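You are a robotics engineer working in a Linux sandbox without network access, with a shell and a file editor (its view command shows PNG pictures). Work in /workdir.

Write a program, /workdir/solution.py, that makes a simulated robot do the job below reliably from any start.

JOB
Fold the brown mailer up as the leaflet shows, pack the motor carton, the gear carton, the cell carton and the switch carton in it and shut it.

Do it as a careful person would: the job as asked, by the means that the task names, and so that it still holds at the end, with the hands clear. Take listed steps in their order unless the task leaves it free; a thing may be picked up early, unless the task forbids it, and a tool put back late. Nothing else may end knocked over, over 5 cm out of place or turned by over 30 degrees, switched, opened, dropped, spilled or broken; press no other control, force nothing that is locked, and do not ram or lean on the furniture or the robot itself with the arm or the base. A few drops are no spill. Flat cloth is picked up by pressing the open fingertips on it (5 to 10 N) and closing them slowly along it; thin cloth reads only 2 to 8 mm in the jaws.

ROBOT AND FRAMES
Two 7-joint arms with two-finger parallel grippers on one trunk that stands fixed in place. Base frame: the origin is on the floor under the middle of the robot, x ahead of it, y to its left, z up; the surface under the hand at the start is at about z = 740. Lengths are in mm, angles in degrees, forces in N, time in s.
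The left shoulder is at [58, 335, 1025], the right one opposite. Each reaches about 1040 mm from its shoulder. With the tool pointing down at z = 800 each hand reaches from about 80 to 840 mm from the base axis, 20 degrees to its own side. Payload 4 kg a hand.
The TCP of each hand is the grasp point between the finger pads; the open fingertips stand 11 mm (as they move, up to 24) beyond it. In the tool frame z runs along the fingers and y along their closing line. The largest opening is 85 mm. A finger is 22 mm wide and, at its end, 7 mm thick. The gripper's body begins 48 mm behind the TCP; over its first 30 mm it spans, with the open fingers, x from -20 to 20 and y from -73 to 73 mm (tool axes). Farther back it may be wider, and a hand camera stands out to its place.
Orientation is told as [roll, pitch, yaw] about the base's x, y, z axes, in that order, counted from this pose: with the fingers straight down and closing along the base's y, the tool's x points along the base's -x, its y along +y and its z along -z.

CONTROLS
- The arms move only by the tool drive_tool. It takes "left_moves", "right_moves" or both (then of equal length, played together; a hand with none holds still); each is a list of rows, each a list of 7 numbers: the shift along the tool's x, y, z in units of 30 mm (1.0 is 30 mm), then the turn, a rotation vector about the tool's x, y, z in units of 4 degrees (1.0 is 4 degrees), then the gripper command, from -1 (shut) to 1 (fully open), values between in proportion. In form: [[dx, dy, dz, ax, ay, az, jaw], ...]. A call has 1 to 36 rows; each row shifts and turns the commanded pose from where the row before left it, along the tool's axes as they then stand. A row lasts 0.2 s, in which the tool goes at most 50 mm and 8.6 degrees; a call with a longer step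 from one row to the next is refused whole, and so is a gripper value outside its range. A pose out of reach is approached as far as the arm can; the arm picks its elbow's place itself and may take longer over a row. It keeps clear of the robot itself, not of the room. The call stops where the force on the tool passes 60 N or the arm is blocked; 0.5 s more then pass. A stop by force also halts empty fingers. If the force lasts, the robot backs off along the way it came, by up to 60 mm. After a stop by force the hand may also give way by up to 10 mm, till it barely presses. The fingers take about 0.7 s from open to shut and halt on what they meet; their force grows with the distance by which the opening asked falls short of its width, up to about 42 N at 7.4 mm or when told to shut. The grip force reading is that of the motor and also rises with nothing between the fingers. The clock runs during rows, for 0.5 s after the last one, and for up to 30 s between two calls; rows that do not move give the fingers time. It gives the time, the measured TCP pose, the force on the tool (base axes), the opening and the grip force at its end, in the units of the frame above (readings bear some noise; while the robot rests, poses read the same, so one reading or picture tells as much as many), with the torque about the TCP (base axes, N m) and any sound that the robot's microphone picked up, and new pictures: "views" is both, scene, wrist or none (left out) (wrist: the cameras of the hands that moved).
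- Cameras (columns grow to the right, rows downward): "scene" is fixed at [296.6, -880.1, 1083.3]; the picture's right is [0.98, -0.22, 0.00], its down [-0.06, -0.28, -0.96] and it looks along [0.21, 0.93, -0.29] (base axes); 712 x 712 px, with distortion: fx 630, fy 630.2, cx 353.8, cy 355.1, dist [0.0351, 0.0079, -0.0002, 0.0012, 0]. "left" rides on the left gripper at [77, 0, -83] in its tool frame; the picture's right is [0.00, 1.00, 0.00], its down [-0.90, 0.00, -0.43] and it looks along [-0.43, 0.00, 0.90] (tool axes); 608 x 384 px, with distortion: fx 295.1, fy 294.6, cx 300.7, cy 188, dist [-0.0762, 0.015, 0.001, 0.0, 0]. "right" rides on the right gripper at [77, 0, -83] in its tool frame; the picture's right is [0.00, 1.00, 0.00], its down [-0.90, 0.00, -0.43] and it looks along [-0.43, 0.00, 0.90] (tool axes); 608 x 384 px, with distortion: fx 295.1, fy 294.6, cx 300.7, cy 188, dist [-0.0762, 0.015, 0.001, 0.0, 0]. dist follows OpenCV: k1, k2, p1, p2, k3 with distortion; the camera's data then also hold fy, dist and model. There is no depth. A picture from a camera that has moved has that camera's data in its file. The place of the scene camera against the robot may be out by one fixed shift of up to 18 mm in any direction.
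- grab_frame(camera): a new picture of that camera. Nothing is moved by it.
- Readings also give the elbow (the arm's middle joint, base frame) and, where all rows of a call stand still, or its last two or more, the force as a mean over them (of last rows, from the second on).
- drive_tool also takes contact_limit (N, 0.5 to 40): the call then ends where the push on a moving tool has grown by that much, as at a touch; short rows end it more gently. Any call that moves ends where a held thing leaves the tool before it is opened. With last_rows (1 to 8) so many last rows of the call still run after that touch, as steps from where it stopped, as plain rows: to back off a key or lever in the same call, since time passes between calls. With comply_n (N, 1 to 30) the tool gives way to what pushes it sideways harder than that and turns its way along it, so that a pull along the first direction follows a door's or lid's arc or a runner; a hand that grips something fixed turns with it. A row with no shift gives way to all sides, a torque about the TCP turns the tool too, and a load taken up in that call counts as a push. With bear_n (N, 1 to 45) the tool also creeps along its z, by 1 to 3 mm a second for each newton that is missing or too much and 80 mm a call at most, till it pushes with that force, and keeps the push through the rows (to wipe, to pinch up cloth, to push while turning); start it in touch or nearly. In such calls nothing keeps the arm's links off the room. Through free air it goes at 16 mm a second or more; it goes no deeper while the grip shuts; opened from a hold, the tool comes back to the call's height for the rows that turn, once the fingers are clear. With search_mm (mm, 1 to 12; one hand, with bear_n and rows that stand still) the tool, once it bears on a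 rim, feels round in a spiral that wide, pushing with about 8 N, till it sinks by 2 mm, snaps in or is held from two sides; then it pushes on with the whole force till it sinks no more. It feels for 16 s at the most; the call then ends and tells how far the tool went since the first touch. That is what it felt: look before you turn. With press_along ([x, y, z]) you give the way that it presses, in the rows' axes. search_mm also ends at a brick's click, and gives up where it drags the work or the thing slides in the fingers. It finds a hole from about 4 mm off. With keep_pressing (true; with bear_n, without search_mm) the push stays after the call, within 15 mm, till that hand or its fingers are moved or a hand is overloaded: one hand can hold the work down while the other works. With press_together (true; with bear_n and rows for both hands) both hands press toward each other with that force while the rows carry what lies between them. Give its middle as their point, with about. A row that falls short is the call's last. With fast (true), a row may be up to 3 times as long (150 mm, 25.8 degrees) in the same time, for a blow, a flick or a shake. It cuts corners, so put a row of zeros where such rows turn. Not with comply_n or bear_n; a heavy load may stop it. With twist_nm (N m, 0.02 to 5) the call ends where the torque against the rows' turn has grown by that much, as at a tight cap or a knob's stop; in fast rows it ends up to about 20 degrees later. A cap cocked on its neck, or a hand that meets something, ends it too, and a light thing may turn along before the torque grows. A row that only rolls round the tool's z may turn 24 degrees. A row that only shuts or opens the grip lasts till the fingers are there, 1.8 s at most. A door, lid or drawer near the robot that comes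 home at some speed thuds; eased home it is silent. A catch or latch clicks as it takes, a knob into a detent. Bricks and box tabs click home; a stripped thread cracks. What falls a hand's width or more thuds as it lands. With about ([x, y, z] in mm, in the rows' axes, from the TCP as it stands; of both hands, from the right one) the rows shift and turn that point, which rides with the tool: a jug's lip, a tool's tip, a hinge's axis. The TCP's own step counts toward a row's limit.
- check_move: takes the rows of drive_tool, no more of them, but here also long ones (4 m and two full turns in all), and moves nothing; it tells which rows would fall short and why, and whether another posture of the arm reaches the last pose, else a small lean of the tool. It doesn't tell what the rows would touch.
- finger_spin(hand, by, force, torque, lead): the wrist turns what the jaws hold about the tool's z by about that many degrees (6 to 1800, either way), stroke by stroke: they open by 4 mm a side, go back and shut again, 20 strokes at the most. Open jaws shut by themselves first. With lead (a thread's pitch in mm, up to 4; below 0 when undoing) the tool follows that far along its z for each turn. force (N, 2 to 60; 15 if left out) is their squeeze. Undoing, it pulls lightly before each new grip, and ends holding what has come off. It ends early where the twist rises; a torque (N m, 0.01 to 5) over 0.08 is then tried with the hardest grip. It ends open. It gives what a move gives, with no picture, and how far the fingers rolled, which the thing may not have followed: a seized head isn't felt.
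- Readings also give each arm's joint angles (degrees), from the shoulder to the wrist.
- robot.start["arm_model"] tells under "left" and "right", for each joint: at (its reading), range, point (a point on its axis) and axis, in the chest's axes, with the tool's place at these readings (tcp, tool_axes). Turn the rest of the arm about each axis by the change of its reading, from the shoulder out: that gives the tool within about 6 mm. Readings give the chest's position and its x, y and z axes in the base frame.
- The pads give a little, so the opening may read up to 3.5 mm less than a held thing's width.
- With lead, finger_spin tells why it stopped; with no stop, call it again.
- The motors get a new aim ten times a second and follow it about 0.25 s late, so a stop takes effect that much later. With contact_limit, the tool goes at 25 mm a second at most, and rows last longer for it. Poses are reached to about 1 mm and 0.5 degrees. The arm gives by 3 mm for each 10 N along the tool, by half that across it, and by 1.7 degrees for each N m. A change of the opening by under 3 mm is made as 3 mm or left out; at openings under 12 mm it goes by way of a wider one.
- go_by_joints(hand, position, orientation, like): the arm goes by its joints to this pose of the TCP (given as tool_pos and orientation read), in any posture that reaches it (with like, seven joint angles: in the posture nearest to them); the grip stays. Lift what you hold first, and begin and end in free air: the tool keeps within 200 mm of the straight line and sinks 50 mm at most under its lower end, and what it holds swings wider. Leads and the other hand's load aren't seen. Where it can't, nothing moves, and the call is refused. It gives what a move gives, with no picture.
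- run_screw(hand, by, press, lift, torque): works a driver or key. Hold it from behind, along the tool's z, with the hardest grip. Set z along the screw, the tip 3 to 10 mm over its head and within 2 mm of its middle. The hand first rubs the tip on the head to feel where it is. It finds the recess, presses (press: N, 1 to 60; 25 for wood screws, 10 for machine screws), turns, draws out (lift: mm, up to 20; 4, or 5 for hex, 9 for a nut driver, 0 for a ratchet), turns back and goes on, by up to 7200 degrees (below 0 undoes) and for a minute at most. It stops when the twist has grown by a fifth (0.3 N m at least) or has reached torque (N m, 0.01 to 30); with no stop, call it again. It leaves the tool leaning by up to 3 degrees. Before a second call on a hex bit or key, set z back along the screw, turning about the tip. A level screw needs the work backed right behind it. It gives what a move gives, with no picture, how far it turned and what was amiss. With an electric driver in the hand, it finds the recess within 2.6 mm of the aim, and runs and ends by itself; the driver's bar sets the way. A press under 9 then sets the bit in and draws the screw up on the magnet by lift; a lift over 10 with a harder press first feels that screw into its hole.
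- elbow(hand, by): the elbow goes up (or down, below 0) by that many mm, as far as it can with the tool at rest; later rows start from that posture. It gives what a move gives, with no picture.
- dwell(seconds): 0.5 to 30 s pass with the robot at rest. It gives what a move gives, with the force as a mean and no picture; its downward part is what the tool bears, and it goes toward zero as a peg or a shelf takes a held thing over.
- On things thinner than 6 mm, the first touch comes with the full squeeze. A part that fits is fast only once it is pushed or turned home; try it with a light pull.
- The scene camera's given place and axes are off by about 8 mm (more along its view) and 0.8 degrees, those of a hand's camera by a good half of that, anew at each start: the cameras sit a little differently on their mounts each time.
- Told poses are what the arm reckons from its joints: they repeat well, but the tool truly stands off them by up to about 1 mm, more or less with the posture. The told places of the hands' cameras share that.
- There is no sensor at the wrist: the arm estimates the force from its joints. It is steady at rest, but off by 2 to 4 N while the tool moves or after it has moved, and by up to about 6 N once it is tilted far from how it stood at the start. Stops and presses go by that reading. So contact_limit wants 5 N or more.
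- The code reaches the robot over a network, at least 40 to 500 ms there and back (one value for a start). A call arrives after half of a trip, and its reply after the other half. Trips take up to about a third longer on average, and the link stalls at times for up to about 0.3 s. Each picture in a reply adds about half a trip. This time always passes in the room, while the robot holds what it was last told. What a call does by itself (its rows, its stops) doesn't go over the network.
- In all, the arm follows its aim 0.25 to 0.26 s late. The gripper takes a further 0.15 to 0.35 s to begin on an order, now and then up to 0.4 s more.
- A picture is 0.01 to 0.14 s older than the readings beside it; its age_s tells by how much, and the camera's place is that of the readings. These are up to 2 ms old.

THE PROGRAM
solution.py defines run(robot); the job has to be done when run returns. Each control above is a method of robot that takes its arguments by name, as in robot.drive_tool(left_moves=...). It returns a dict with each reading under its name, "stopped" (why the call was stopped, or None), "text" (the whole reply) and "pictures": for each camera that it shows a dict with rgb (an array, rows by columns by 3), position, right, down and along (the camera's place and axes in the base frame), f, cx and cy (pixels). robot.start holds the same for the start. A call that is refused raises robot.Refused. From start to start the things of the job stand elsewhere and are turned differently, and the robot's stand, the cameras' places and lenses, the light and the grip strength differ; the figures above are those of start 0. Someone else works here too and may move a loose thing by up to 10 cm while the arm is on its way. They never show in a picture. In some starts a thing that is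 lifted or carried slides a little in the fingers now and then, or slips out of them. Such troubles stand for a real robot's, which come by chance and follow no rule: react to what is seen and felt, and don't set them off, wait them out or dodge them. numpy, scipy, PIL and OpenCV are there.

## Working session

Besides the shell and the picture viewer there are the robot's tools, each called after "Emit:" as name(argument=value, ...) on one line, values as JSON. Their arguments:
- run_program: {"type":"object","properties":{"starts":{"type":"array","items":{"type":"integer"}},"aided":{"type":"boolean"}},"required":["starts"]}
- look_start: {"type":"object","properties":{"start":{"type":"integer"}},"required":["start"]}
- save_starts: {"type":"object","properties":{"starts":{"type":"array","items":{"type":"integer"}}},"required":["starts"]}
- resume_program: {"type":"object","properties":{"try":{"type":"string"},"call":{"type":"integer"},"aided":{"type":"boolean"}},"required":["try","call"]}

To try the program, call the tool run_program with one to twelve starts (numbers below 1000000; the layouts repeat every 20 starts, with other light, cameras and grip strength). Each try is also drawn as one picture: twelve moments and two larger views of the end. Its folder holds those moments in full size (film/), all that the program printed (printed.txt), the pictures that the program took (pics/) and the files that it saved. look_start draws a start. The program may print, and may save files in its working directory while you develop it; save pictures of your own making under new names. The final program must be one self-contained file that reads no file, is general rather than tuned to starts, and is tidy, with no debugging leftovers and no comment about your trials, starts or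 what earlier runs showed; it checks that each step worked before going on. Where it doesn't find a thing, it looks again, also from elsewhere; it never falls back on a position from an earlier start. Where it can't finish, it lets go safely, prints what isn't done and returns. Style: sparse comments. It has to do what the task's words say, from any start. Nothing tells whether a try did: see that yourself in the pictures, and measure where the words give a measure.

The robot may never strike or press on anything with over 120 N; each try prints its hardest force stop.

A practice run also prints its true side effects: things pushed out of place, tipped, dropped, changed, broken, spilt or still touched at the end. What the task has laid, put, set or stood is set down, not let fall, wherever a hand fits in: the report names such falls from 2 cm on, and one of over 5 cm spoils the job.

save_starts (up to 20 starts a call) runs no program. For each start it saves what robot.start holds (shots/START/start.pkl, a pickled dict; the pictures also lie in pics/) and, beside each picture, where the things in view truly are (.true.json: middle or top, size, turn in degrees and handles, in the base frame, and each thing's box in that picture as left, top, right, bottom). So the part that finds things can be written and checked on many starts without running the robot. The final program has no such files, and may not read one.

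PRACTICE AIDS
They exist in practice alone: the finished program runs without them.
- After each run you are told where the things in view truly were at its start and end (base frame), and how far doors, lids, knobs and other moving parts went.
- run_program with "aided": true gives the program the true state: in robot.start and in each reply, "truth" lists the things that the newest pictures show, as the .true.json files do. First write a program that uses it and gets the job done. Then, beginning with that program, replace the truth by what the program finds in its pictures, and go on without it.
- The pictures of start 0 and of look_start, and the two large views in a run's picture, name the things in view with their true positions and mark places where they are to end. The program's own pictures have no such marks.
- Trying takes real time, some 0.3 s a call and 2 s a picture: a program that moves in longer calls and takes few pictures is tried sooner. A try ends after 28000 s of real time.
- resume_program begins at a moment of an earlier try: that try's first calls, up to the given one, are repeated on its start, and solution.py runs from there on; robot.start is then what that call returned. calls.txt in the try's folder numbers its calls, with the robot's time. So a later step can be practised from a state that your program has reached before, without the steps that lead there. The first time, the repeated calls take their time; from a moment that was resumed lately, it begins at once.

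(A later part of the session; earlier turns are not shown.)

View /workdir/w/scenes.png

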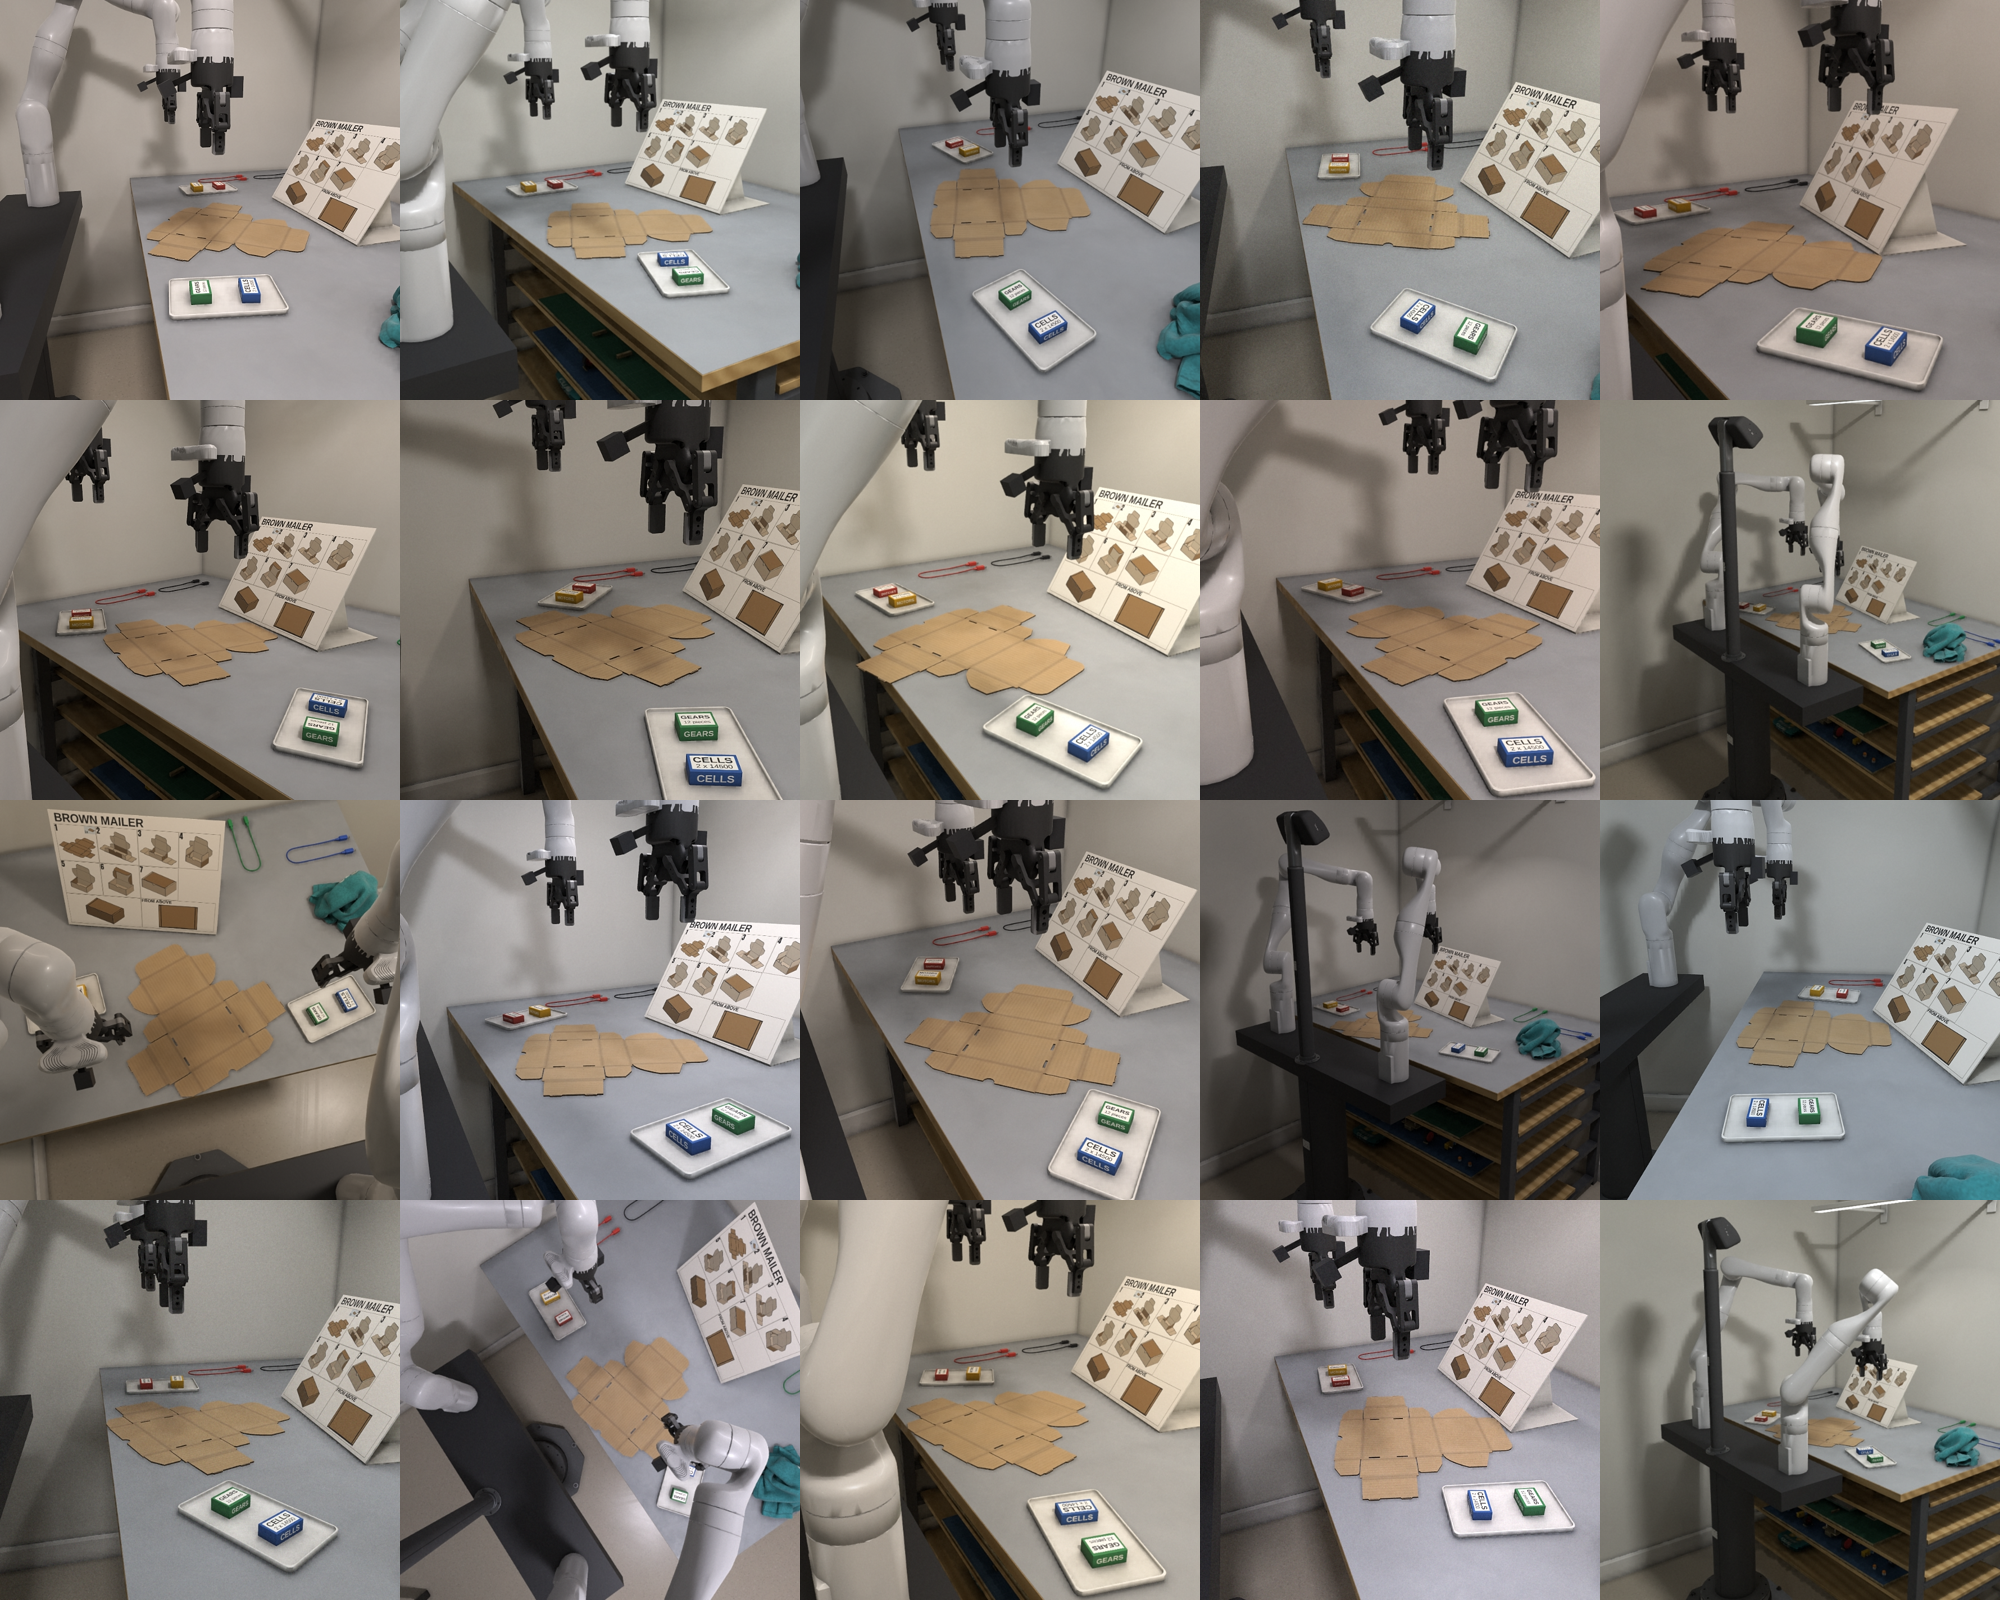

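```bash
cd /workdir; cat > lib.py <<'EOF'
import numpy as np, cv2, json
from scipy.spatial.transform import Rotation as Rot, Slerp
from PIL import Image
R0 = np.diag([-1.0, 1.0, -1.0])
def A(*v): return np.array(v, float)
def rx(a): return Rot.from_euler('x', a, degrees=True).as_matrix()
def ry(a): return Rot.from_euler('y', a, degrees=True).as_matrix()
def rz(a): return Rot.from_euler('z', a, degrees=True).as_matrix()
def ori2R(o): return Rot.from_euler('xyz', o, degrees=True).as_matrix() @ R0
def R2ori(R): return Rot.from_matrix(R @ R0.T).as_euler('xyz', degrees=True)
class Bot:
    def __init__(s, robot):
        s.r = robot; s.last = robot.start
        s.p = {}; s.R = {}; s.g = {}
        s.sync()
        for h in ('left', 'right'):
            s.g[h] = float(np.clip(s.last[h + '_grip_width'] / 42.5 - 1, -1, 1))
    def sync(s, hs=('left', 'right')):
        for h in hs:
            s.p[h] = np.array(s.last[h + '_tool_pos'], float); s.R[h] = ori2R(s.last[h + '_orientation'])
    def rows(s, h, way, v=40, w=8):
        p, R, g = s.p[h], s.R[h], s.g[h]; out = []
        for (q, Q, G) in way:
            q = p if q is None else np.array(q, float); Q = R if Q is None else Q; G = g if G is None else G / 42.5 - 1
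            rv = Rot.from_matrix(R.T @ Q).as_rotvec(degrees=True)
            n = max(1, int(np.ceil(max(np.linalg.norm(q - p) / v, np.linalg.norm(rv) / w))))
            d = (q - p) / n; dR = Rot.from_rotvec(rv / n, degrees=True).as_matrix()
            for i in range(n):
                out.append(list(R.T @ d / 30) + list(rv / n / 4) + [float(np.clip(G, -1, 1))]); R = R @ dR
            p, R, g = q, Q, G
        s.g[h] = g
        return out
    def go(s, h, way, v=40, w=8, **k):
        rows = s.rows(h, way, v, w)
        for i in range(0, len(rows), 36):
            s.last = s.r.drive_tool(**{h + '_moves': [[float(x) for x in r] for r in rows[i:i + 36]]}, **k)
            if s.last['stopped']: print('STOP', s.last['stopped']); break
        s.sync([h])
        return s.last
    def snap(s, cam, name):
        r = s.r.grab_frame(camera=cam); P = r['pictures'][cam]
        Image.fromarray(P['rgb']).save(name + '.png')
        json.dump({k: (v.tolist() if hasattr(v, 'tolist') else v) for k, v in P.items() if k != 'rgb'}, open(name + '.json', 'w'))
        return r
EOF
cat lib.py > solution.py; cat >> solution.py <<'EOF'
def run(robot):
    b = Bot(robot)
    r = b.go('left', [(A(450, 400, 1050), None, None)])
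    print(r['text'])
    r = b.go('right', [(A(450, -10, 1050), ori2R([0,0,0]), None)])
    b.snap('right', 'a0')
    r = b.go('right', [(A(450, -10, 1050), ori2R([0,20,0]), None)])
    b.snap('right', 'a1')
    r = b.go('right', [(A(620, -10, 920), ori2R([0,25,-36]), None)])
    b.snap('right', 'a2')
    r = b.go('right', [(A(520, -10, 880), ori2R([0,25,-36]), None)])
    b.snap('right', 'a3')
    print(r['text'])
    r = b.go('right', [(A(720, -20, 950), ori2R([0,-30,0]), None)])
    b.snap('right', 'a4')
    r = b.go('right', [(A(780, -20, 950), ori2R([0,-40,0]), None)])
    b.snap('right', 'a5')
    print(r['text'])
EOF
python3 -c "
from PIL import Image
im=Image.open('shots/10/pics/000_scene.png').crop((70,10,410,250)).resize((1360,960),Image.LANCZOS); im.save('w/leaf.png')"
```

```text
(no output)
```

View /workdir/w/leaf.png

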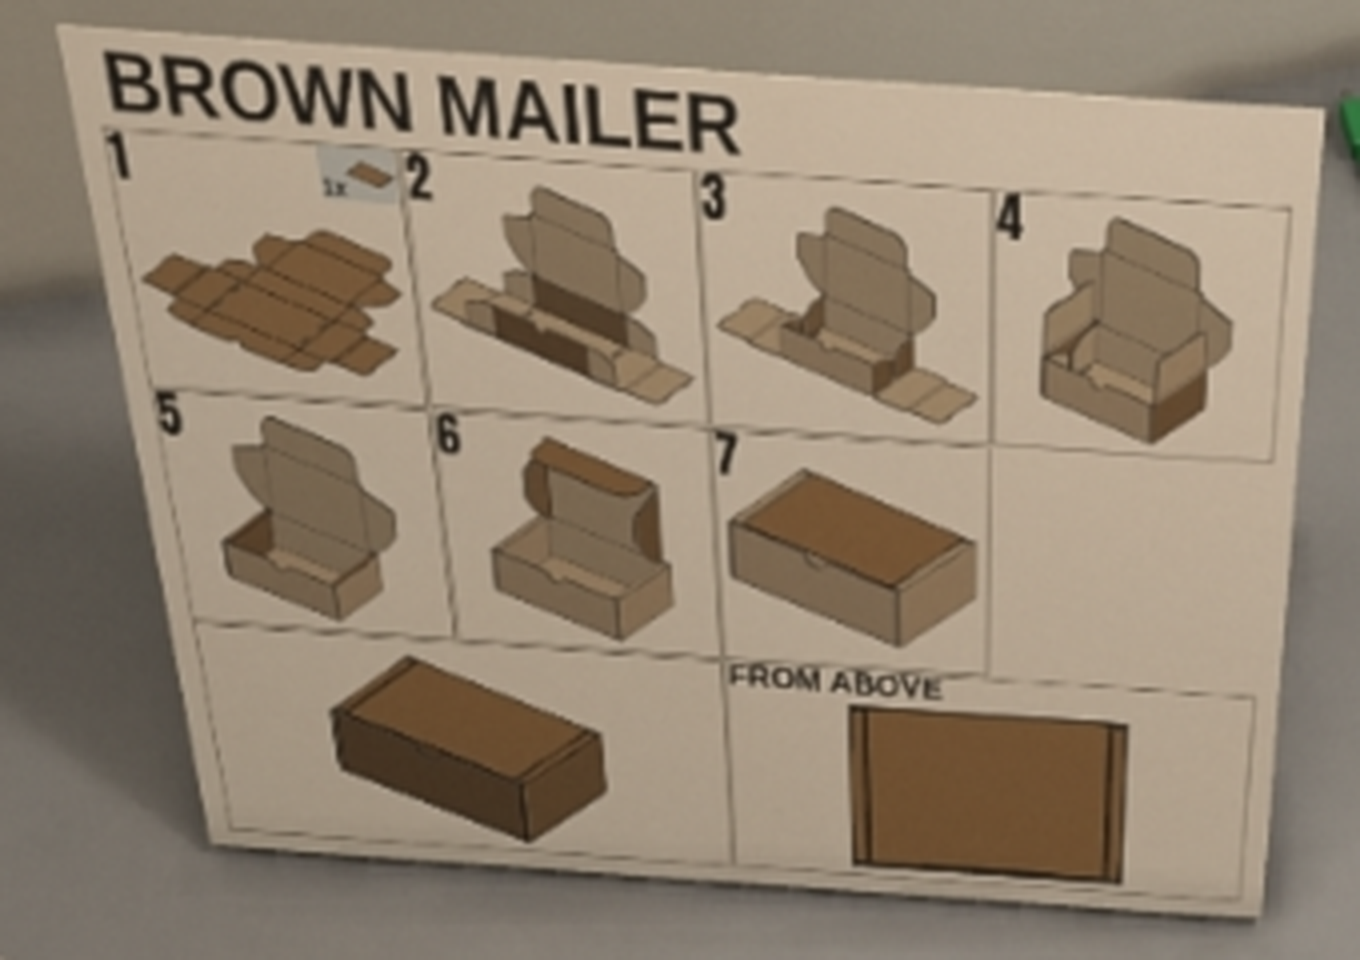

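Emit:
run_program(starts=[0], aided=true)

```text
start 0: the program ran to its end; ended at 16 s after 13 calls; force stops 0; side effects: none; picture: runs/002_start0/film.png
truly, at the start (base frame, mm): brown mailer middle [524.0, -4.0, 741.0], turned -126.0 degrees; motor carton middle [586.0, 357.0, 755.0], turned -89.0 degrees; brown mailer inside top [527.0, -7.0, 743.0], turned -126.0 degrees; gear carton middle [435.0, -351.0, 754.0], turned 82.0 degrees; cell carton middle [522.0, -363.0, 753.0], turned 78.0 degrees; switch carton middle [674.0, 365.0, 753.0], turned -85.0 degrees; white kit tray middle [479.0, -357.0, 745.0], turned 82.0 degrees; brown mailer right inner wall middle [417.0, -151.0, 741.0], turned to 0.0 degrees (shut 90.0, open 0.0); brown mailer right back ear middle [528.0, -143.0, 741.0], turned to 0.0 degrees (shut 90.0, open 0.0); brown mailer right wall top middle [436.0, -126.0, 741.0], turned to 0.0 degrees (shut 90.0, open 0.0); brown mailer right lid wing middle [604.0, -184.0, 741.0], turned to 0.0 degrees (shut 90.0, open 0.0); brown mailer left front ear middle [520.0, 134.0, 741.0], turned to -0.0 degrees (shut 90.0, open 0.0); brown mailer right outer wall middle [455.0, -99.0, 741.0], turned to -0.0 degrees (shut 90.0, open 0.0); white kit tray middle [630.0, 361.0, 745.0], turned -85.0 degrees; brown mailer left inner wall middle [630.0, 143.0, 741.0], turned to 0.0 degrees (shut 90.0, open 0.0); brown mailer left wall top middle [612.0, 117.0, 741.0], turned to 0.0 degrees (shut 90.0, open 0.0)
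truly, at the end (base frame, mm): brown mailer middle [524.0, -4.0, 741.0], turned -126.0 degrees; motor carton middle [586.0, 357.0, 755.0], turned -89.0 degrees; brown mailer inside top [527.0, -7.0, 743.0], turned -126.0 degrees; gear carton middle [435.0, -351.0, 754.0], turned 82.0 degrees; cell carton middle [522.0, -363.0, 753.0], turned 78.0 degrees; switch carton middle [674.0, 365.0, 753.0], turned -85.0 degrees; mailer leaflet middle [927.0, -4.0, 873.0], turned -86.0 degrees; brown mailer left lid wing middle [719.0, -25.0, 741.0], turned to 0.0 degrees (shut 90.0, open 0.0); brown mailer left back ear middle [656.0, 35.0, 741.0], turned to 0.0 degrees (shut 90.0, open 0.0); brown mailer tuck flap middle [726.0, -151.0, 741.0], turned to -0.0 degrees (shut 90.0, open 0.0); brown mailer lid middle [661.0, -104.0, 741.0], turned to -0.0 degrees (shut 90.0, open 0.0); brown mailer back wall middle [593.0, -55.0, 741.0], turned to -0.0 degrees (shut 90.0, open 0.0); brown mailer left wall top middle [612.0, 117.0, 741.0], turned to 0.0 degrees (shut 90.0, open 0.0); brown mailer left outer wall middle [593.0, 91.0, 741.0], turned to -0.0 degrees (shut 90.0, open 0.0); brown mailer left inner wall middle [630.0, 143.0, 741.0], turned to 0.0 degrees (shut 90.0, open 0.0); brown mailer right lid wing middle [604.0, -184.0, 741.0], turned to 0.0 degrees (shut 90.0, open 0.0)
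truly, parts that move: brown mailer right inner wall turns from 90 (shut) to 0 (open) degrees: 0 at the start, 0 to 0 on the way, 0 at the end; brown mailer right back ear turns from 90 (shut) to 0 (open) degrees: 0 at the start, 0 to 0 on the way, 0 at the end; brown mailer right wall top turns from 90 (shut) to 0 (open) degrees: 0 at the start, 0 to 0 on the way, 0 at the end; brown mailer right lid wing turns from 90 (shut) to 0 (open) degrees: 0 at the start, 0 to 0 on the way, 0 at the end; brown mailer left front ear turns from 90 (shut) to 0 (open) degrees: -0 at the start, -0 to -0 on the way, -0 at the end; brown mailer right outer wall turns from 90 (shut) to 0 (open) degrees: -0 at the start, -0 to -0 on the way, -0 at the end; brown mailer left inner wall turns from 90 (shut) to 0 (open) degrees: 0 at the start, 0 to 0 on the way, 0 at the end; brown mailer left wall top turns from 90 (shut) to 0 (open) degrees: 0 at the start, 0 to 0 on the way, 0 at the end
clock: 1.5
left_tool_pos: [449.8, 400.9, 1049.9]
left_orientation: [-0.1, -0.2, 0.0]
left_ft_force: [2.4, -1.6, -1.2]
left_torque: [0.05, 0.34, -0.12]
left_grip_width: 85.3
left_finger_force: 0.0
left_joint angles: [-47.7, 18.9, -50.6, 90.4, 14.7, 77.5, 175.5]
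left_elbow: [142.9, 431.9, 1425.0]
right_tool_pos: [480.5, -253.6, 1001.4]
right_orientation: [0.0, 0.0, 0.0]
right_ft_force: [-1.1, -0.2, -0.2]
right_torque: [0.0, -0.14, 0.0]
right_grip_width: 85.3
right_finger_force: 0.1
right_joint angles: [-25.2, 27.4, -53.3, 91.2, 22.7, 72.9, 148.2]
right_elbow: [228.3, -418.0, 1400.9]
left joints allow a turn about the tool's z of: [50.0, -360.0]
chest position: [0.0, -0.1, 1024.7]
chest axes: [[1.0, 0.0, 0.0], [0.0, 1.0, 0.0], [0.0, 0.0, 1.0]]
clock: 10.8
left_tool_pos: [449.9, 400.2, 1049.6]
left_orientation: [0.0, 0.0, 0.0]
left_ft_force: [1.5, -1.4, -0.8]
left_torque: [-0.05, 0.45, -0.05]
left_grip_width: 85.3
left_finger_force: 0.1
left_joint angles: [-47.3, 18.9, -50.4, 90.4, 14.9, 77.7, 175.2]
left_elbow: [144.1, 431.8, 1424.0]
right_tool_pos: [519.5, -8.0, 879.6]
right_orientation: [-0.2, 24.9, -36.2]
right_ft_force: [-1.2, -1.5, 1.6]
right_torque: [0.01, -0.23, 0.07]
right_grip_width: 85.3
right_finger_force: 0.2
right_joint angles: [5.2, 59.1, -45.4, 61.3, 14.4, 78.6, 104.2]
right_elbow: [417.8, -304.8, 1245.0]
right joints allow a turn about the tool's z of: [320.0, -90.0]
chest position: [0.0, -0.1, 1024.7]
chest axes: [[1.0, 0.0, 0.0], [0.0, 1.0, 0.0], [0.0, 0.0, 1.0]]
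clock: 15.9
left_tool_pos: [449.9, 400.3, 1049.5]
left_orientation: [0.0, 0.0, 0.0]
left_ft_force: [1.1, -1.2, -0.9]
left_torque: [-0.07, 0.31, -0.08]
left_grip_width: 85.3
left_finger_force: 0.0
left_joint angles: [-47.3, 18.9, -50.4, 90.4, 14.9, 77.7, 175.2]
left_elbow: [144.1, 431.8, 1424.0]
right_tool_pos: [780.3, -19.2, 949.7]
right_orientation: [0.2, -39.9, 0.3]
right_ft_force: [-1.0, 0.7, 1.0]
right_torque: [-0.1, -0.18, -0.06]
right_grip_width: 85.3
right_finger_force: 0.1
right_joint angles: [18.6, 51.3, -26.8, 62.8, 59.8, 45.8, 115.6]
right_elbow: [372.0, -230.9, 1290.1]
right joints allow a turn about the tool's z of: [360.0, -60.0]
chest position: [0.0, 0.0, 1024.7]
chest axes: [[1.0, 0.0, 0.0], [0.0, 1.0, -0.0001], [0.0, 0.0001, 1.0]]
```

```bash
cd /workdir; ls -R runs/002_start0 | head -50; cat runs/002_start0/calls.txt | cut -c1-200; python3 -c "
from PIL import Image
import glob
W=Image.new('RGB',(608*3,384*2))
for i in range(6):
    f=glob.glob(f'runs/002_start0/**/a{i}.png',recursive=True)[0]
    W.paste(Image.open(f),((i%3)*608,(i//3)*384))
W.save('w/m.png')"
```

```text
runs/002_start0:
a0.json
a0.png
a1.json
a1.png
a2.json
a2.png
a3.json
a3.png
a4.json
a4.png
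a5.json
a5.png
calls.txt
film
film.png
pics
printed.txt
solution.py

runs/002_start0/film:
00_0s.png
01_0s.png
02_5s.png
03_5s.png
04_5s.png
05_11s.png
06_11s.png
07_16s.png
08_16s.png
09_16s.png
10_16s.png
11_16s.png

runs/002_start0/pics:
000_left.json
000_left.png
000_right.json
000_right.png
000_scene.json
000_scene.png
003_right.json
003_right.png
006_right.json
006_right.png
008_right.json
008_right.png
011_right.json
011_right.png
013_right.json
1 1.5 s drive_tool
2 3.6 s drive_tool
3 3.8 s grab_frame
4 5.4 s drive_tool
5 5.6 s grab_frame
6 8.0 s drive_tool
7 8.1 s grab_frame
8 10.8 s drive_tool
9 11.0 s grab_frame
10 14.5 s drive_tool
11 14.7 s grab_frame
12 15.9 s drive_tool
13 16.1 s grab_frame
```

View /workdir/w/m.png

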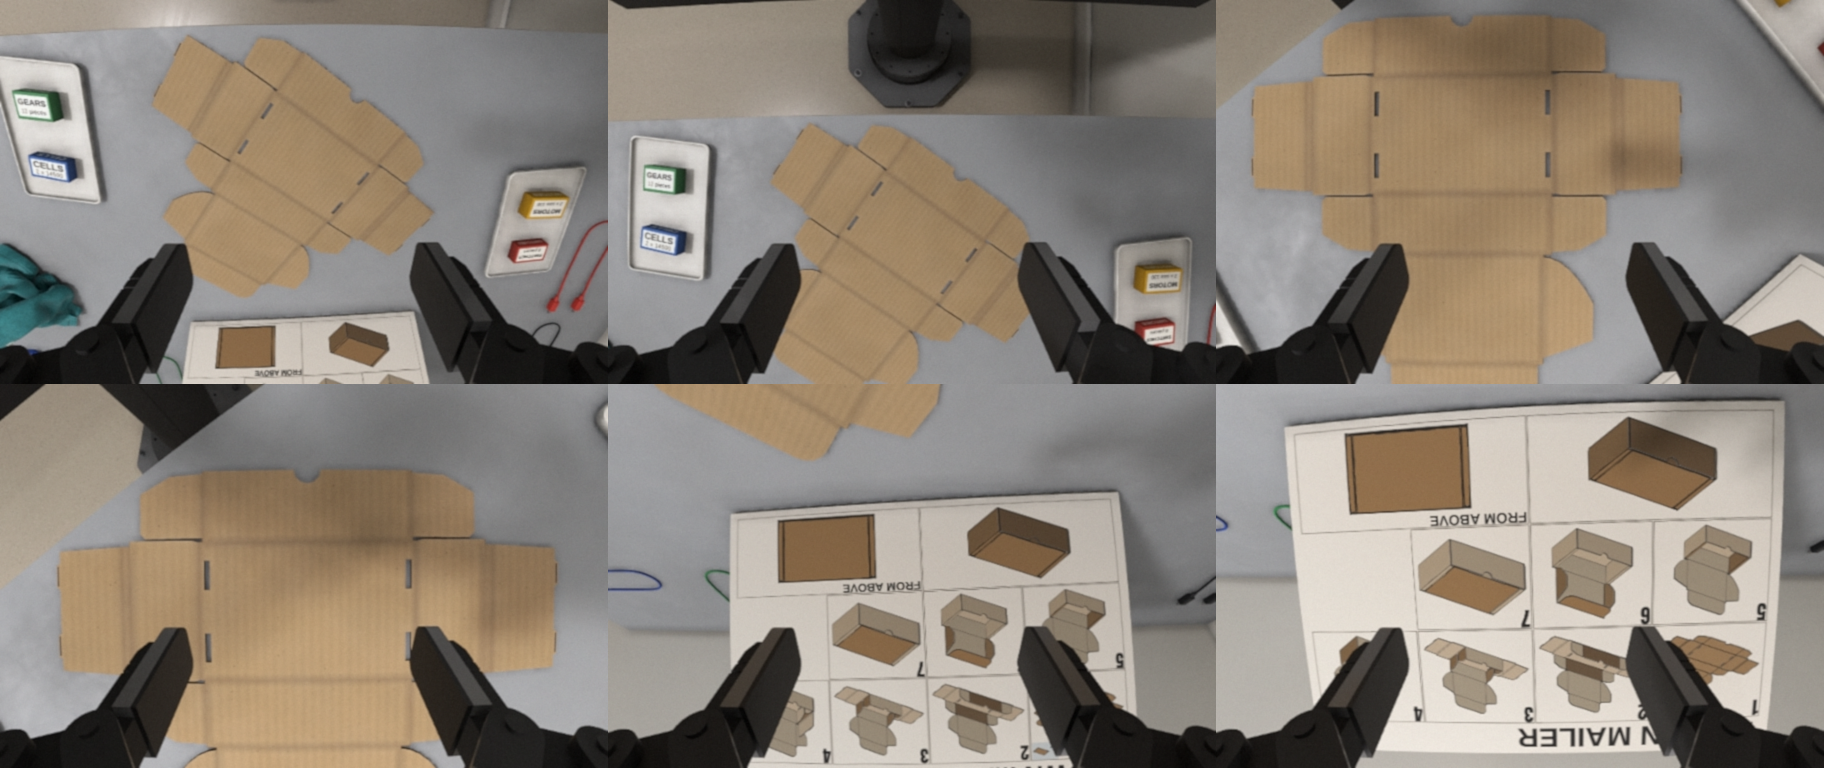

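View /workdir/runs/002_start0/film.png

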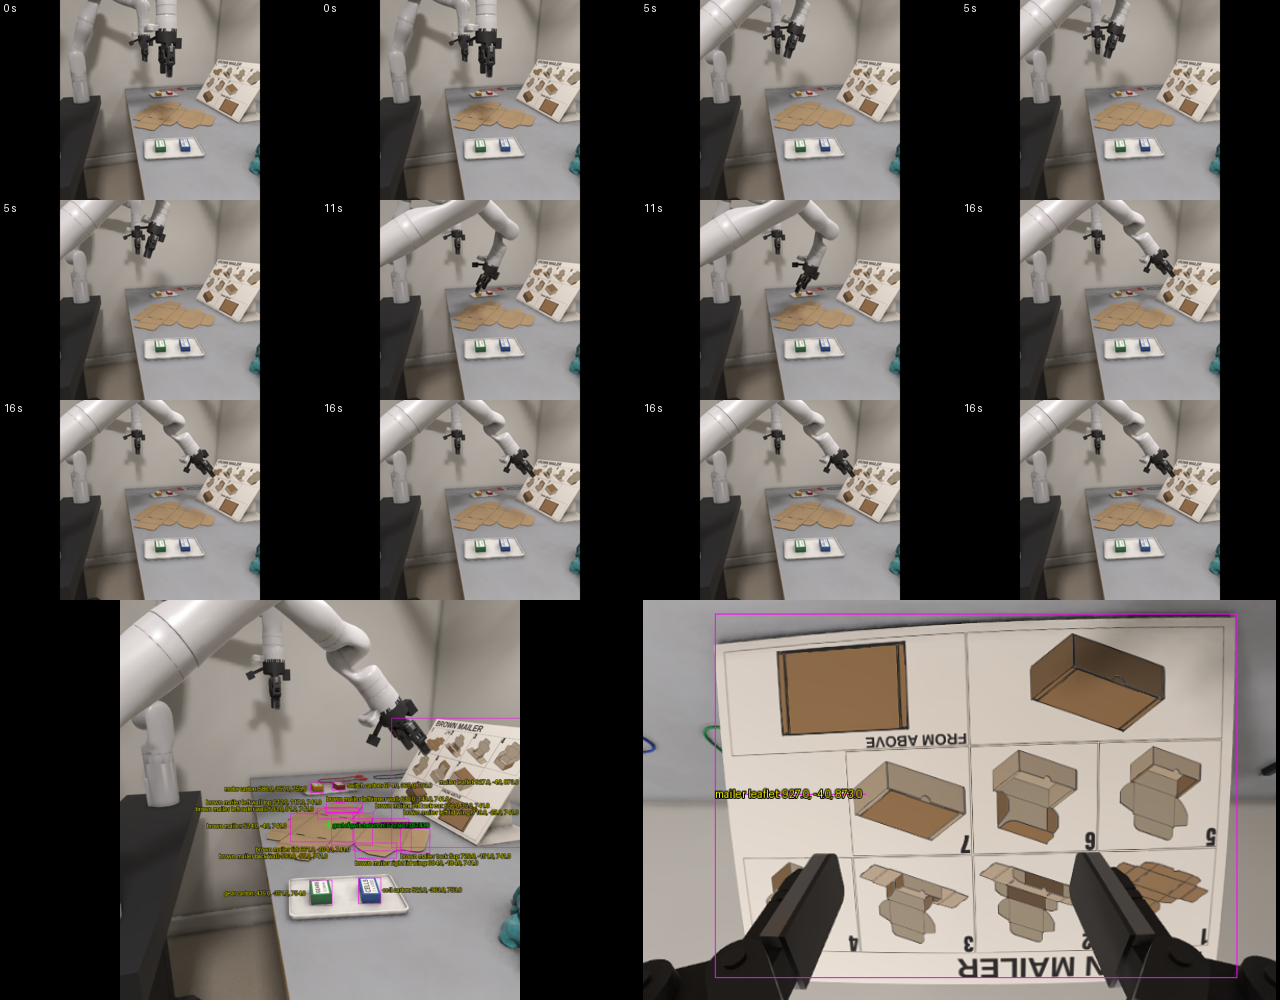

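```bash
cd /workdir; cat > w/geo.py <<'EOF'
import json,numpy as np,collections,glob
acc=collections.defaultdict(lambda: collections.defaultdict(list))
for i in range(20):
    T={}
    for c in ['scene','left','right']:
        for t in json.load(open(f'shots/{i}/pics/000_{c}.true.json'))['things']: T[t['name']]=t
    m=T['brown mailer']; c=np.array(m['centre']); 
    # refine yaw from left/right pivots
    a=np.radians(m['yaw'])
    if 'brown mailer right inner wall' in T and 'brown mailer left inner wall' in T:
        d=np.array(T['brown mailer right inner wall']['pivot'])-np.array(T['brown mailer left inner wall']['pivot']); a=np.arctan2(d[1],d[0])
    R=np.array([[np.cos(a),np.sin(a),0],[-np.sin(a),np.cos(a),0],[0,0,1]])
    for n,t in T.items():
        if not n.startswith('brown'): 
            if 'leaf' in n: print(i,t, 'mailer',c,m['yaw'])
            continue
        for k in ['centre','pivot','top']:
            if k in t: acc[n][k].append(R@(np.array(t[k])-c))
        if 'handles' in t: acc[n]['h'].append(R@(np.array(t['handles'][0])-c))
        if 'axis' in t: acc[n]['axis'].append(R@np.array(t['axis']))
np.set_printoptions(precision=1,suppress=True)
for n in sorted(acc):
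    print(n,{k:(np.mean(v,0).round(1).tolist(),len(v)) for k,v in acc[n].items()})
EOF
python3 w/geo.py
cat > w/rect.py <<'EOF'
import json,numpy as np,cv2
from PIL import Image
def proj(P,X):
    d=X-np.array(P['position']); x=d@np.array(P['right']); y=d@np.array(P['down']); z=d@np.array(P['along'])
    x=x/z;y=y/z;k1,k2,p1,p2,k3=P['dist'];r=x*x+y*y;s=1+k1*r+k2*r*r+k3*r**3
    return np.stack([P['f']*(x*s+2*p1*x*y+p2*(r+2*x*x))+P['cx'],P['fy']*(y*s+p1*(r+2*y*y)+2*p2*x*y)+P['cy']],-1)
if __name__=='__main__':
  outs=[]
  for n in ['a2','a0']:
    P=json.load(open(f'runs/002_start0/{n}.json')); im=np.array(Image.open(f'runs/002_start0/{n}.png'))
    a=np.radians(-125.7);s=3.0
    u,v=np.meshgrid(np.arange(-220,220,1/s),np.arange(300,-130,-1/s))
    X=np.stack([524+u*np.cos(a)-v*np.sin(a),-4+u*np.sin(a)+v*np.cos(a),743+0*u],-1)
    q=proj(P,X).astype(np.float32)
    o=cv2.remap(im,q[...,0],q[...,1],cv2.INTER_CUBIC)
    for x in range(-200,201,20):
        for y in range(-120,300,20):
            cv2.circle(o,(int((x+220)*s),int((300-y)*s)),2 if x%100 or y%100 else 4,(0,0,255),-1)
    Image.fromarray(o).save(f'w/rect_{n}.png')
EOF
python3 w/rect.py
```

```text
brown mailer {'centre': ([0.0, 0.0, 0.0], 20)}
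brown mailer back wall {'centre': ([0.1, 85.8, 0.0], 7), 'pivot': ([0.1, 56.5, 0.0], 7), 'axis': ([1.0, 0.0, 0.0], 7)}
brown mailer front wall {'centre': ([-0.2, -84.9, 0.0], 7), 'pivot': ([-0.1, -56.5, 0.0], 7), 'axis': ([-1.0, -0.0, 0.0], 7)}
brown mailer inside {'top': ([-0.1, 4.1, 2.0], 20)}
brown mailer left back ear {'centre': ([-110.1, 84.1, 0.0], 13), 'pivot': ([-85.2, 86.1, 0.0], 13), 'h': ([-129.7, 80.2, 0.0], 13), 'axis': ([-0.0, 1.0, 0.0], 13)}
brown mailer left front ear {'centre': ([-110.1, -84.1, 0.0], 13), 'pivot': ([-84.9, -86.2, 0.0], 13), 'h': ([-129.6, -80.1, 0.0], 13), 'axis': ([-0.0, 1.0, 0.0], 13)}
brown mailer left inner wall {'centre': ([-181.8, 0.1, 0.0], 15), 'pivot': ([-153.3, 0.1, 0.0], 15), 'h': ([-202.6, 0.1, 0.0], 15), 'axis': ([-0.0, 1.0, 0.0], 15)}
brown mailer left lid wing {'centre': ([-98.6, 170.3, 0.0], 9), 'pivot': ([-77.3, 167.7, 0.0], 9), 'h': ([-118.2, 181.9, 0.0], 9), 'axis': ([-0.0, 1.0, 0.0], 9)}
brown mailer left outer wall {'centre': ([-117.7, 0.1, 0.0], 13), 'pivot': ([-88.3, 0.2, 0.0], 13), 'axis': ([-0.0, 1.0, 0.0], 13)}
brown mailer left wall top {'centre': ([-149.8, 0.0, 0.0], 14), 'pivot': ([-146.3, 0.1, 0.0], 14), 'axis': ([-0.0, 1.0, 0.0], 14)}
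brown mailer lid {'centre': ([-0.1, 169.7, 0.0], 7), 'pivot': ([-0.0, 114.7, 0.0], 7), 'axis': ([1.0, 0.0, 0.0], 7)}
brown mailer right back ear {'centre': ([109.8, 84.3, 0.0], 11), 'pivot': ([84.9, 86.2, 0.0], 11), 'h': ([129.4, 80.1, 0.0], 11), 'axis': ([0.0, -1.0, 0.0], 11)}
brown mailer right front ear {'centre': ([109.5, -84.0, 0.0], 12), 'pivot': ([84.7, -86.2, 0.0], 12), 'h': ([129.3, -80.2, 0.0], 12), 'axis': ([0.0, -1.0, 0.0], 12)}
brown mailer right inner wall {'centre': ([181.5, 0.2, 0.0], 15), 'pivot': ([153.0, 0.0, 0.0], 15), 'h': ([202.3, 0.0, 0.0], 15), 'axis': ([0.0, -1.0, 0.0], 15)}
brown mailer right lid wing {'centre': ([98.7, 170.2, 0.0], 8), 'pivot': ([77.0, 167.8, 0.0], 8), 'h': ([118.5, 182.2, 0.0], 8), 'axis': ([-0.0, -1.0, 0.0], 8)}
brown mailer right outer wall {'centre': ([117.4, 0.1, 0.0], 15), 'pivot': ([88.3, 0.3, 0.0], 15), 'axis': ([0.0, -1.0, 0.0], 15)}
brown mailer right wall top {'centre': ([149.9, 0.2, 0.0], 14), 'pivot': ([146.1, 0.2, 0.0], 14), 'axis': ([0.0, -1.0, 0.0], 14)}
brown mailer tuck flap {'centre': ([-0.5, 249.9, 0.0], 6), 'pivot': ([-0.3, 224.3, 0.0], 6), 'h': ([-0.2, 267.3, 0.0], 6), 'axis': ([1.0, 0.0, 0.0], 6)}
```

View /workdir/w/rect_a2.png

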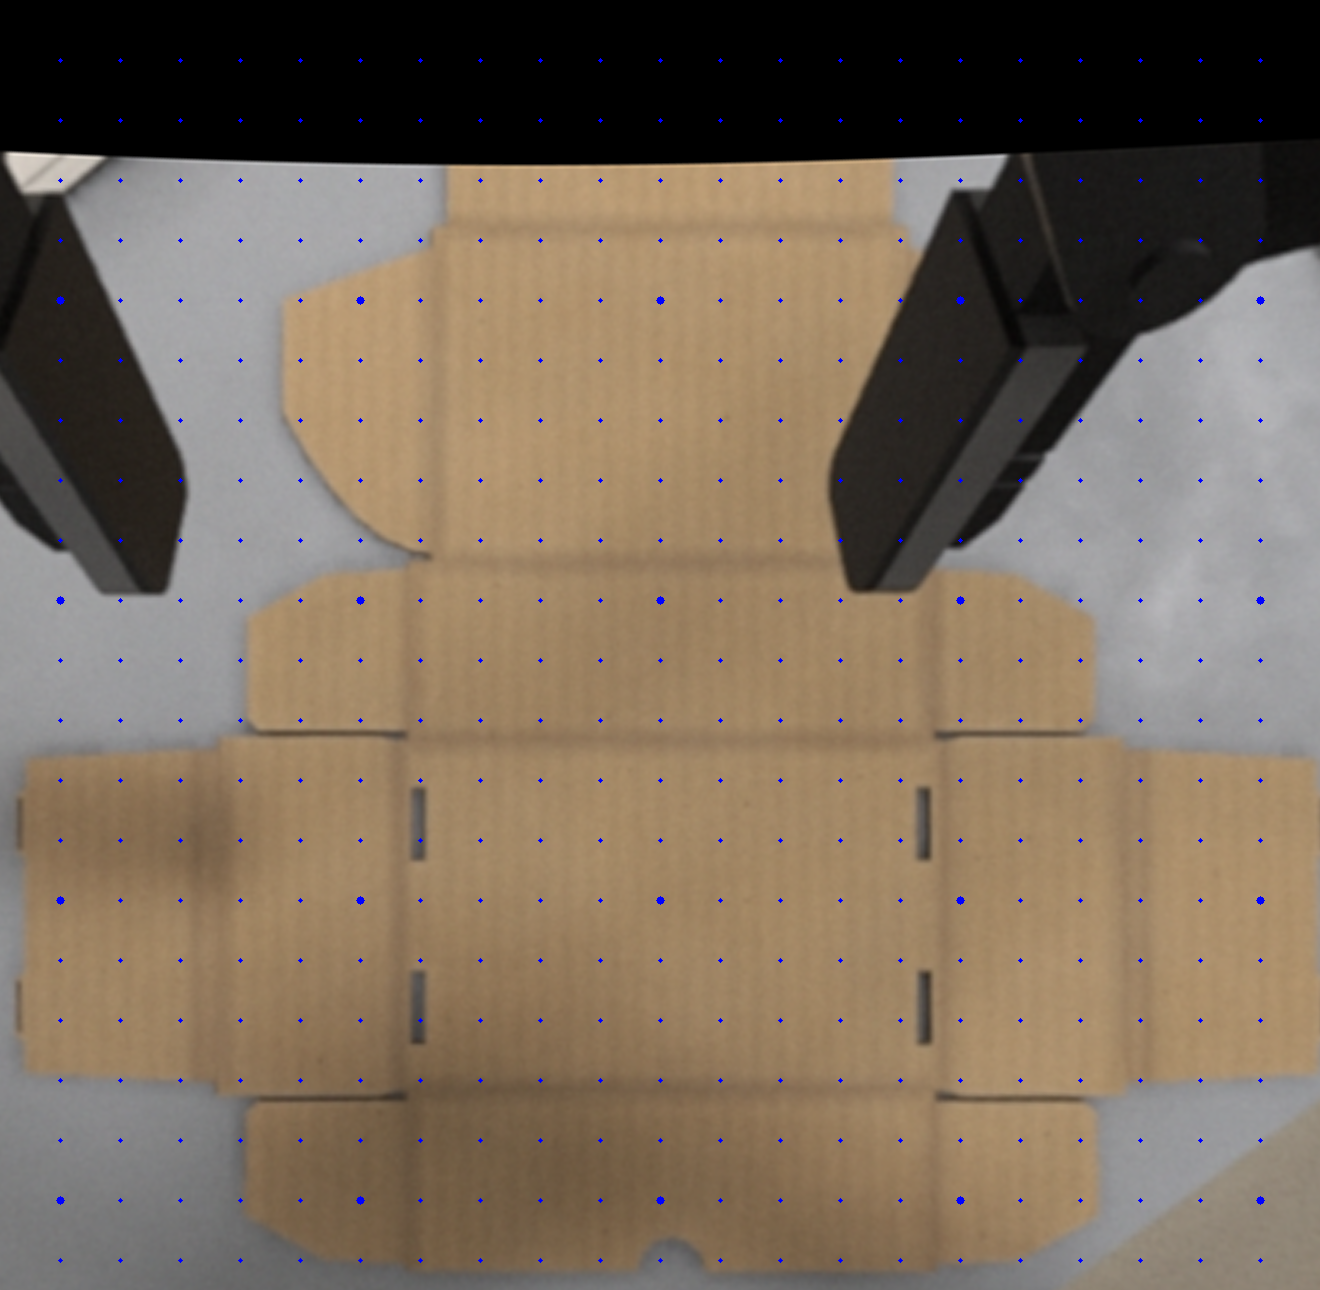

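```bash
cd /workdir
cat > lib.py <<'EOF'
import numpy as np, cv2, json
from scipy.spatial.transform import Rotation as Rot, Slerp
from PIL import Image
np.set_printoptions(precision=1, suppress=True, linewidth=200)
R0 = np.diag([-1.0, 1.0, -1.0])
def A(*v): return np.array(v, float)
def rx(a): return Rot.from_euler('x', a, degrees=True).as_matrix()
def ry(a): return Rot.from_euler('y', a, degrees=True).as_matrix()
def rz(a): return Rot.from_euler('z', a, degrees=True).as_matrix()
def ori2R(o): return Rot.from_euler('xyz', o, degrees=True).as_matrix() @ R0
def R2ori(R): return Rot.from_matrix(R @ R0.T).as_euler('xyz', degrees=True)
class Bot:
    def __init__(s, robot):
        s.r = robot; s.last = robot.start
        s.p = {}; s.R = {}; s.g = {}; s.T = {}; s.n = 0
        s.sync(); s.note(s.last)
        for h in ('left', 'right'):
            s.g[h] = float(np.clip(s.last[h + '_grip_width'] / 42.5 - 1, -1, 1))
    def note(s, r):
        t = r.get('truth')
        if t:
            for x in (t['things'] if isinstance(t, dict) else t): s.T[x['name'].replace('brown mailer ', '')] = x
    def sync(s, hs=('left', 'right')):
        for h in hs:
            s.p[h] = np.array(s.last[h + '_tool_pos'], float); s.R[h] = ori2R(s.last[h + '_orientation'])
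    def rows(s, h, way, v=40, w=8):
        p, R, g = s.p[h], s.R[h], s.g[h]; out = []
        for (q, Q, G) in way:
            q = p if q is None else np.array(q, float); Q = R if Q is None else Q; G = g if G is None else G / 42.5 - 1
            rv = Rot.from_matrix(R.T @ Q).as_rotvec(degrees=True)
            n = max(1, int(np.ceil(max(np.linalg.norm(q - p) / v, np.linalg.norm(rv) / w))))
            d = (q - p) / n; dR = Rot.from_rotvec(rv / n, degrees=True).as_matrix()
            for i in range(n):
                out.append(list(R.T @ d / 30) + list(rv / n / 4) + [float(np.clip(G, -1, 1))]); R = R @ dR
            p, R, g = q, Q, G
        s.g[h] = g; s.p[h] = p; s.R[h] = R
        return out
    def go(s, h, way, v=40, w=8, **k):
        rows = s.rows(h, way, v, w)
        for i in range(0, len(rows), 36):
            s.last = s.r.drive_tool(**{h + '_moves': [[float(x) for x in r] for r in rows[i:i + 36]]}, **k)
            if s.last['stopped']: print('STOP', s.last['stopped']); break
        if s.last['stopped'] or 'bear_n' in k: s.sync([h])
        return s.last
    def show(s, h, tag=''):
        r = s.last
        print(tag, h, 't', r['clock'], 'cmd', s.p[h], 'at', r[h + '_tool_pos'], r[h + '_orientation'], 'F', r[h + '_ft_force'], 'w', r[h + '_grip_width'])
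    def snap(s, cam, name):
        r = s.r.grab_frame(camera=cam); P = r['pictures'][cam]; s.note(r)
        Image.fromarray(P['rgb']).save(name + '.png')
        json.dump({k: (v.tolist() if hasattr(v, 'tolist') else v) for k, v in P.items() if k != 'rgb'}, open(name + '.json', 'w'))
        return r
    def state(s, tag=''):
        m = s.T['brown mailer']
        print(tag, m['centre'], m['yaw'], m['tilt'], {''.join(w[0] for w in k.split()): v['now'] for k, v in s.T.items() if abs(v.get('now', 0)) >= 1})
EOF
cat lib.py > solution.py; cat >> solution.py <<'EOF'
def run(robot):
    b = Bot(robot)
    m = b.T['brown mailer']; C = A(*m['centre'][:2], 740); M = rz(m['yaw']); Y = rz(m['yaw'] + 90)
    W = lambda u, v, z: C + M @ A(u, v, z)
    # silhouettes
    b.go('left', [(A(450, 120, 960), ori2R([-65, 0, 0]) @ rz(-90), None)])
    b.go('right', [(A(450, -80, 900), ori2R([0, 0, 0]), 0)] + [(None, None, 0)] * 4)
    b.snap('left', 'g0')
    b.go('right', [(A(450, -80, 900), ori2R([0, 0, 90]), 0)])
    b.snap('left', 'g1')
    b.go('right', [(None, None, 42)] * 5)
    b.snap('left', 'g2')
    b.go('right', [(A(450, -120, 900), ori2R([0, 0, 0]), 0)])
    RL = Y @ ori2R([-30, 0, 0]); RR = Y @ ori2R([0, 0, 0])
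    b.go('left', [(W(-50, 0, 80) - 24 * RL[:, 2], RL, 0), (W(-50, 0, 14) - 24 * RL[:, 2], RL, 0)]); b.show('left')
    r = b.go('left', [(W(-50, 0, -5) - 24 * RL[:, 2], RL, 0)], v=2, contact_limit=8); b.show('left', 'touch'); print(r['text'][:300])
    b.go('left', [(None, None, None)] * 3); b.show('left', 'still')
    b.go('left', [(b.p['left'] - A(0, 0, 3), None, None)] + [(None, None, None)] * 2); b.show('left', 'down3')
    b.go('left', [(None, None, None)] * 3); b.show('left', 'still')
    b.go('right', [(W(45, -132, 60 + 24), RR, 0), (W(45, -132, 8 + 24), RR, 0)]); b.show('right'); b.show('left')
    r = b.go('right', [(W(45, -132, -5 + 24), RR, 0)], v=1, contact_limit=5); b.show('right', 'touch')
    b.go('right', [(None, None, None)] * 3); b.show('right', 'still')
    z = b.p['right'][2] - 740 + 0.5
    for v in [-128, -126, -125, -124, -123, -122]:
        b.go('right', [(W(45, v, z), RR, 0)] + [(None, None, None)] * 2); b.show('right', v)
    for a in [10, 20, 35, 50, 70]:
        t = np.radians(a)
        b.go('right', [(W(45, -56.5 - 11 - 54.5 * np.cos(t), z + 54.5 * np.sin(t) - a / 10), RR, 0)], v=3); b.show('right', a)
        b.snap('scene', 's%d' % a); b.state()
    b.show('left')
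EOF
cat > mont.py <<'EOF'
import sys,glob,os
from PIL import Image,ImageDraw
# usage: mont.py run cols [crop l,t,r,b|-] [scale] names...
run=sorted(glob.glob(f'runs/{sys.argv[1]}*'))[-1]; cols=int(sys.argv[2]); crop=sys.argv[3]; sc=float(sys.argv[4]); ims=[]
for n in sys.argv[5:]:
    for f in sorted(glob.glob(f'{run}/{n}.png')):
        im=Image.open(f).convert('RGB')
        if crop!='-' and im.size[1]!=384: im=im.crop(tuple(map(int,crop.split(','))))
        s=sc if im.size[1]!=384 or crop=='-' else 1
        im=im.resize((int(im.size[0]*s),int(im.size[1]*s)),Image.LANCZOS); ImageDraw.Draw(im).text((3,3),os.path.basename(f)[:-4],fill=(255,255,0)); ims.append(im)
w=max(i.size[0] for i in ims);h=max(i.size[1] for i in ims)
W=Image.new('RGB',(w*min(cols,len(ims)),h*((len(ims)+cols-1)//cols)))
for k,i in enumerate(ims): W.paste(i,((k%cols)*w,(k//cols)*h))
W.save('w/m.png'); print(run,len(ims),W.size)
EOF
```

```text
(no output)
```

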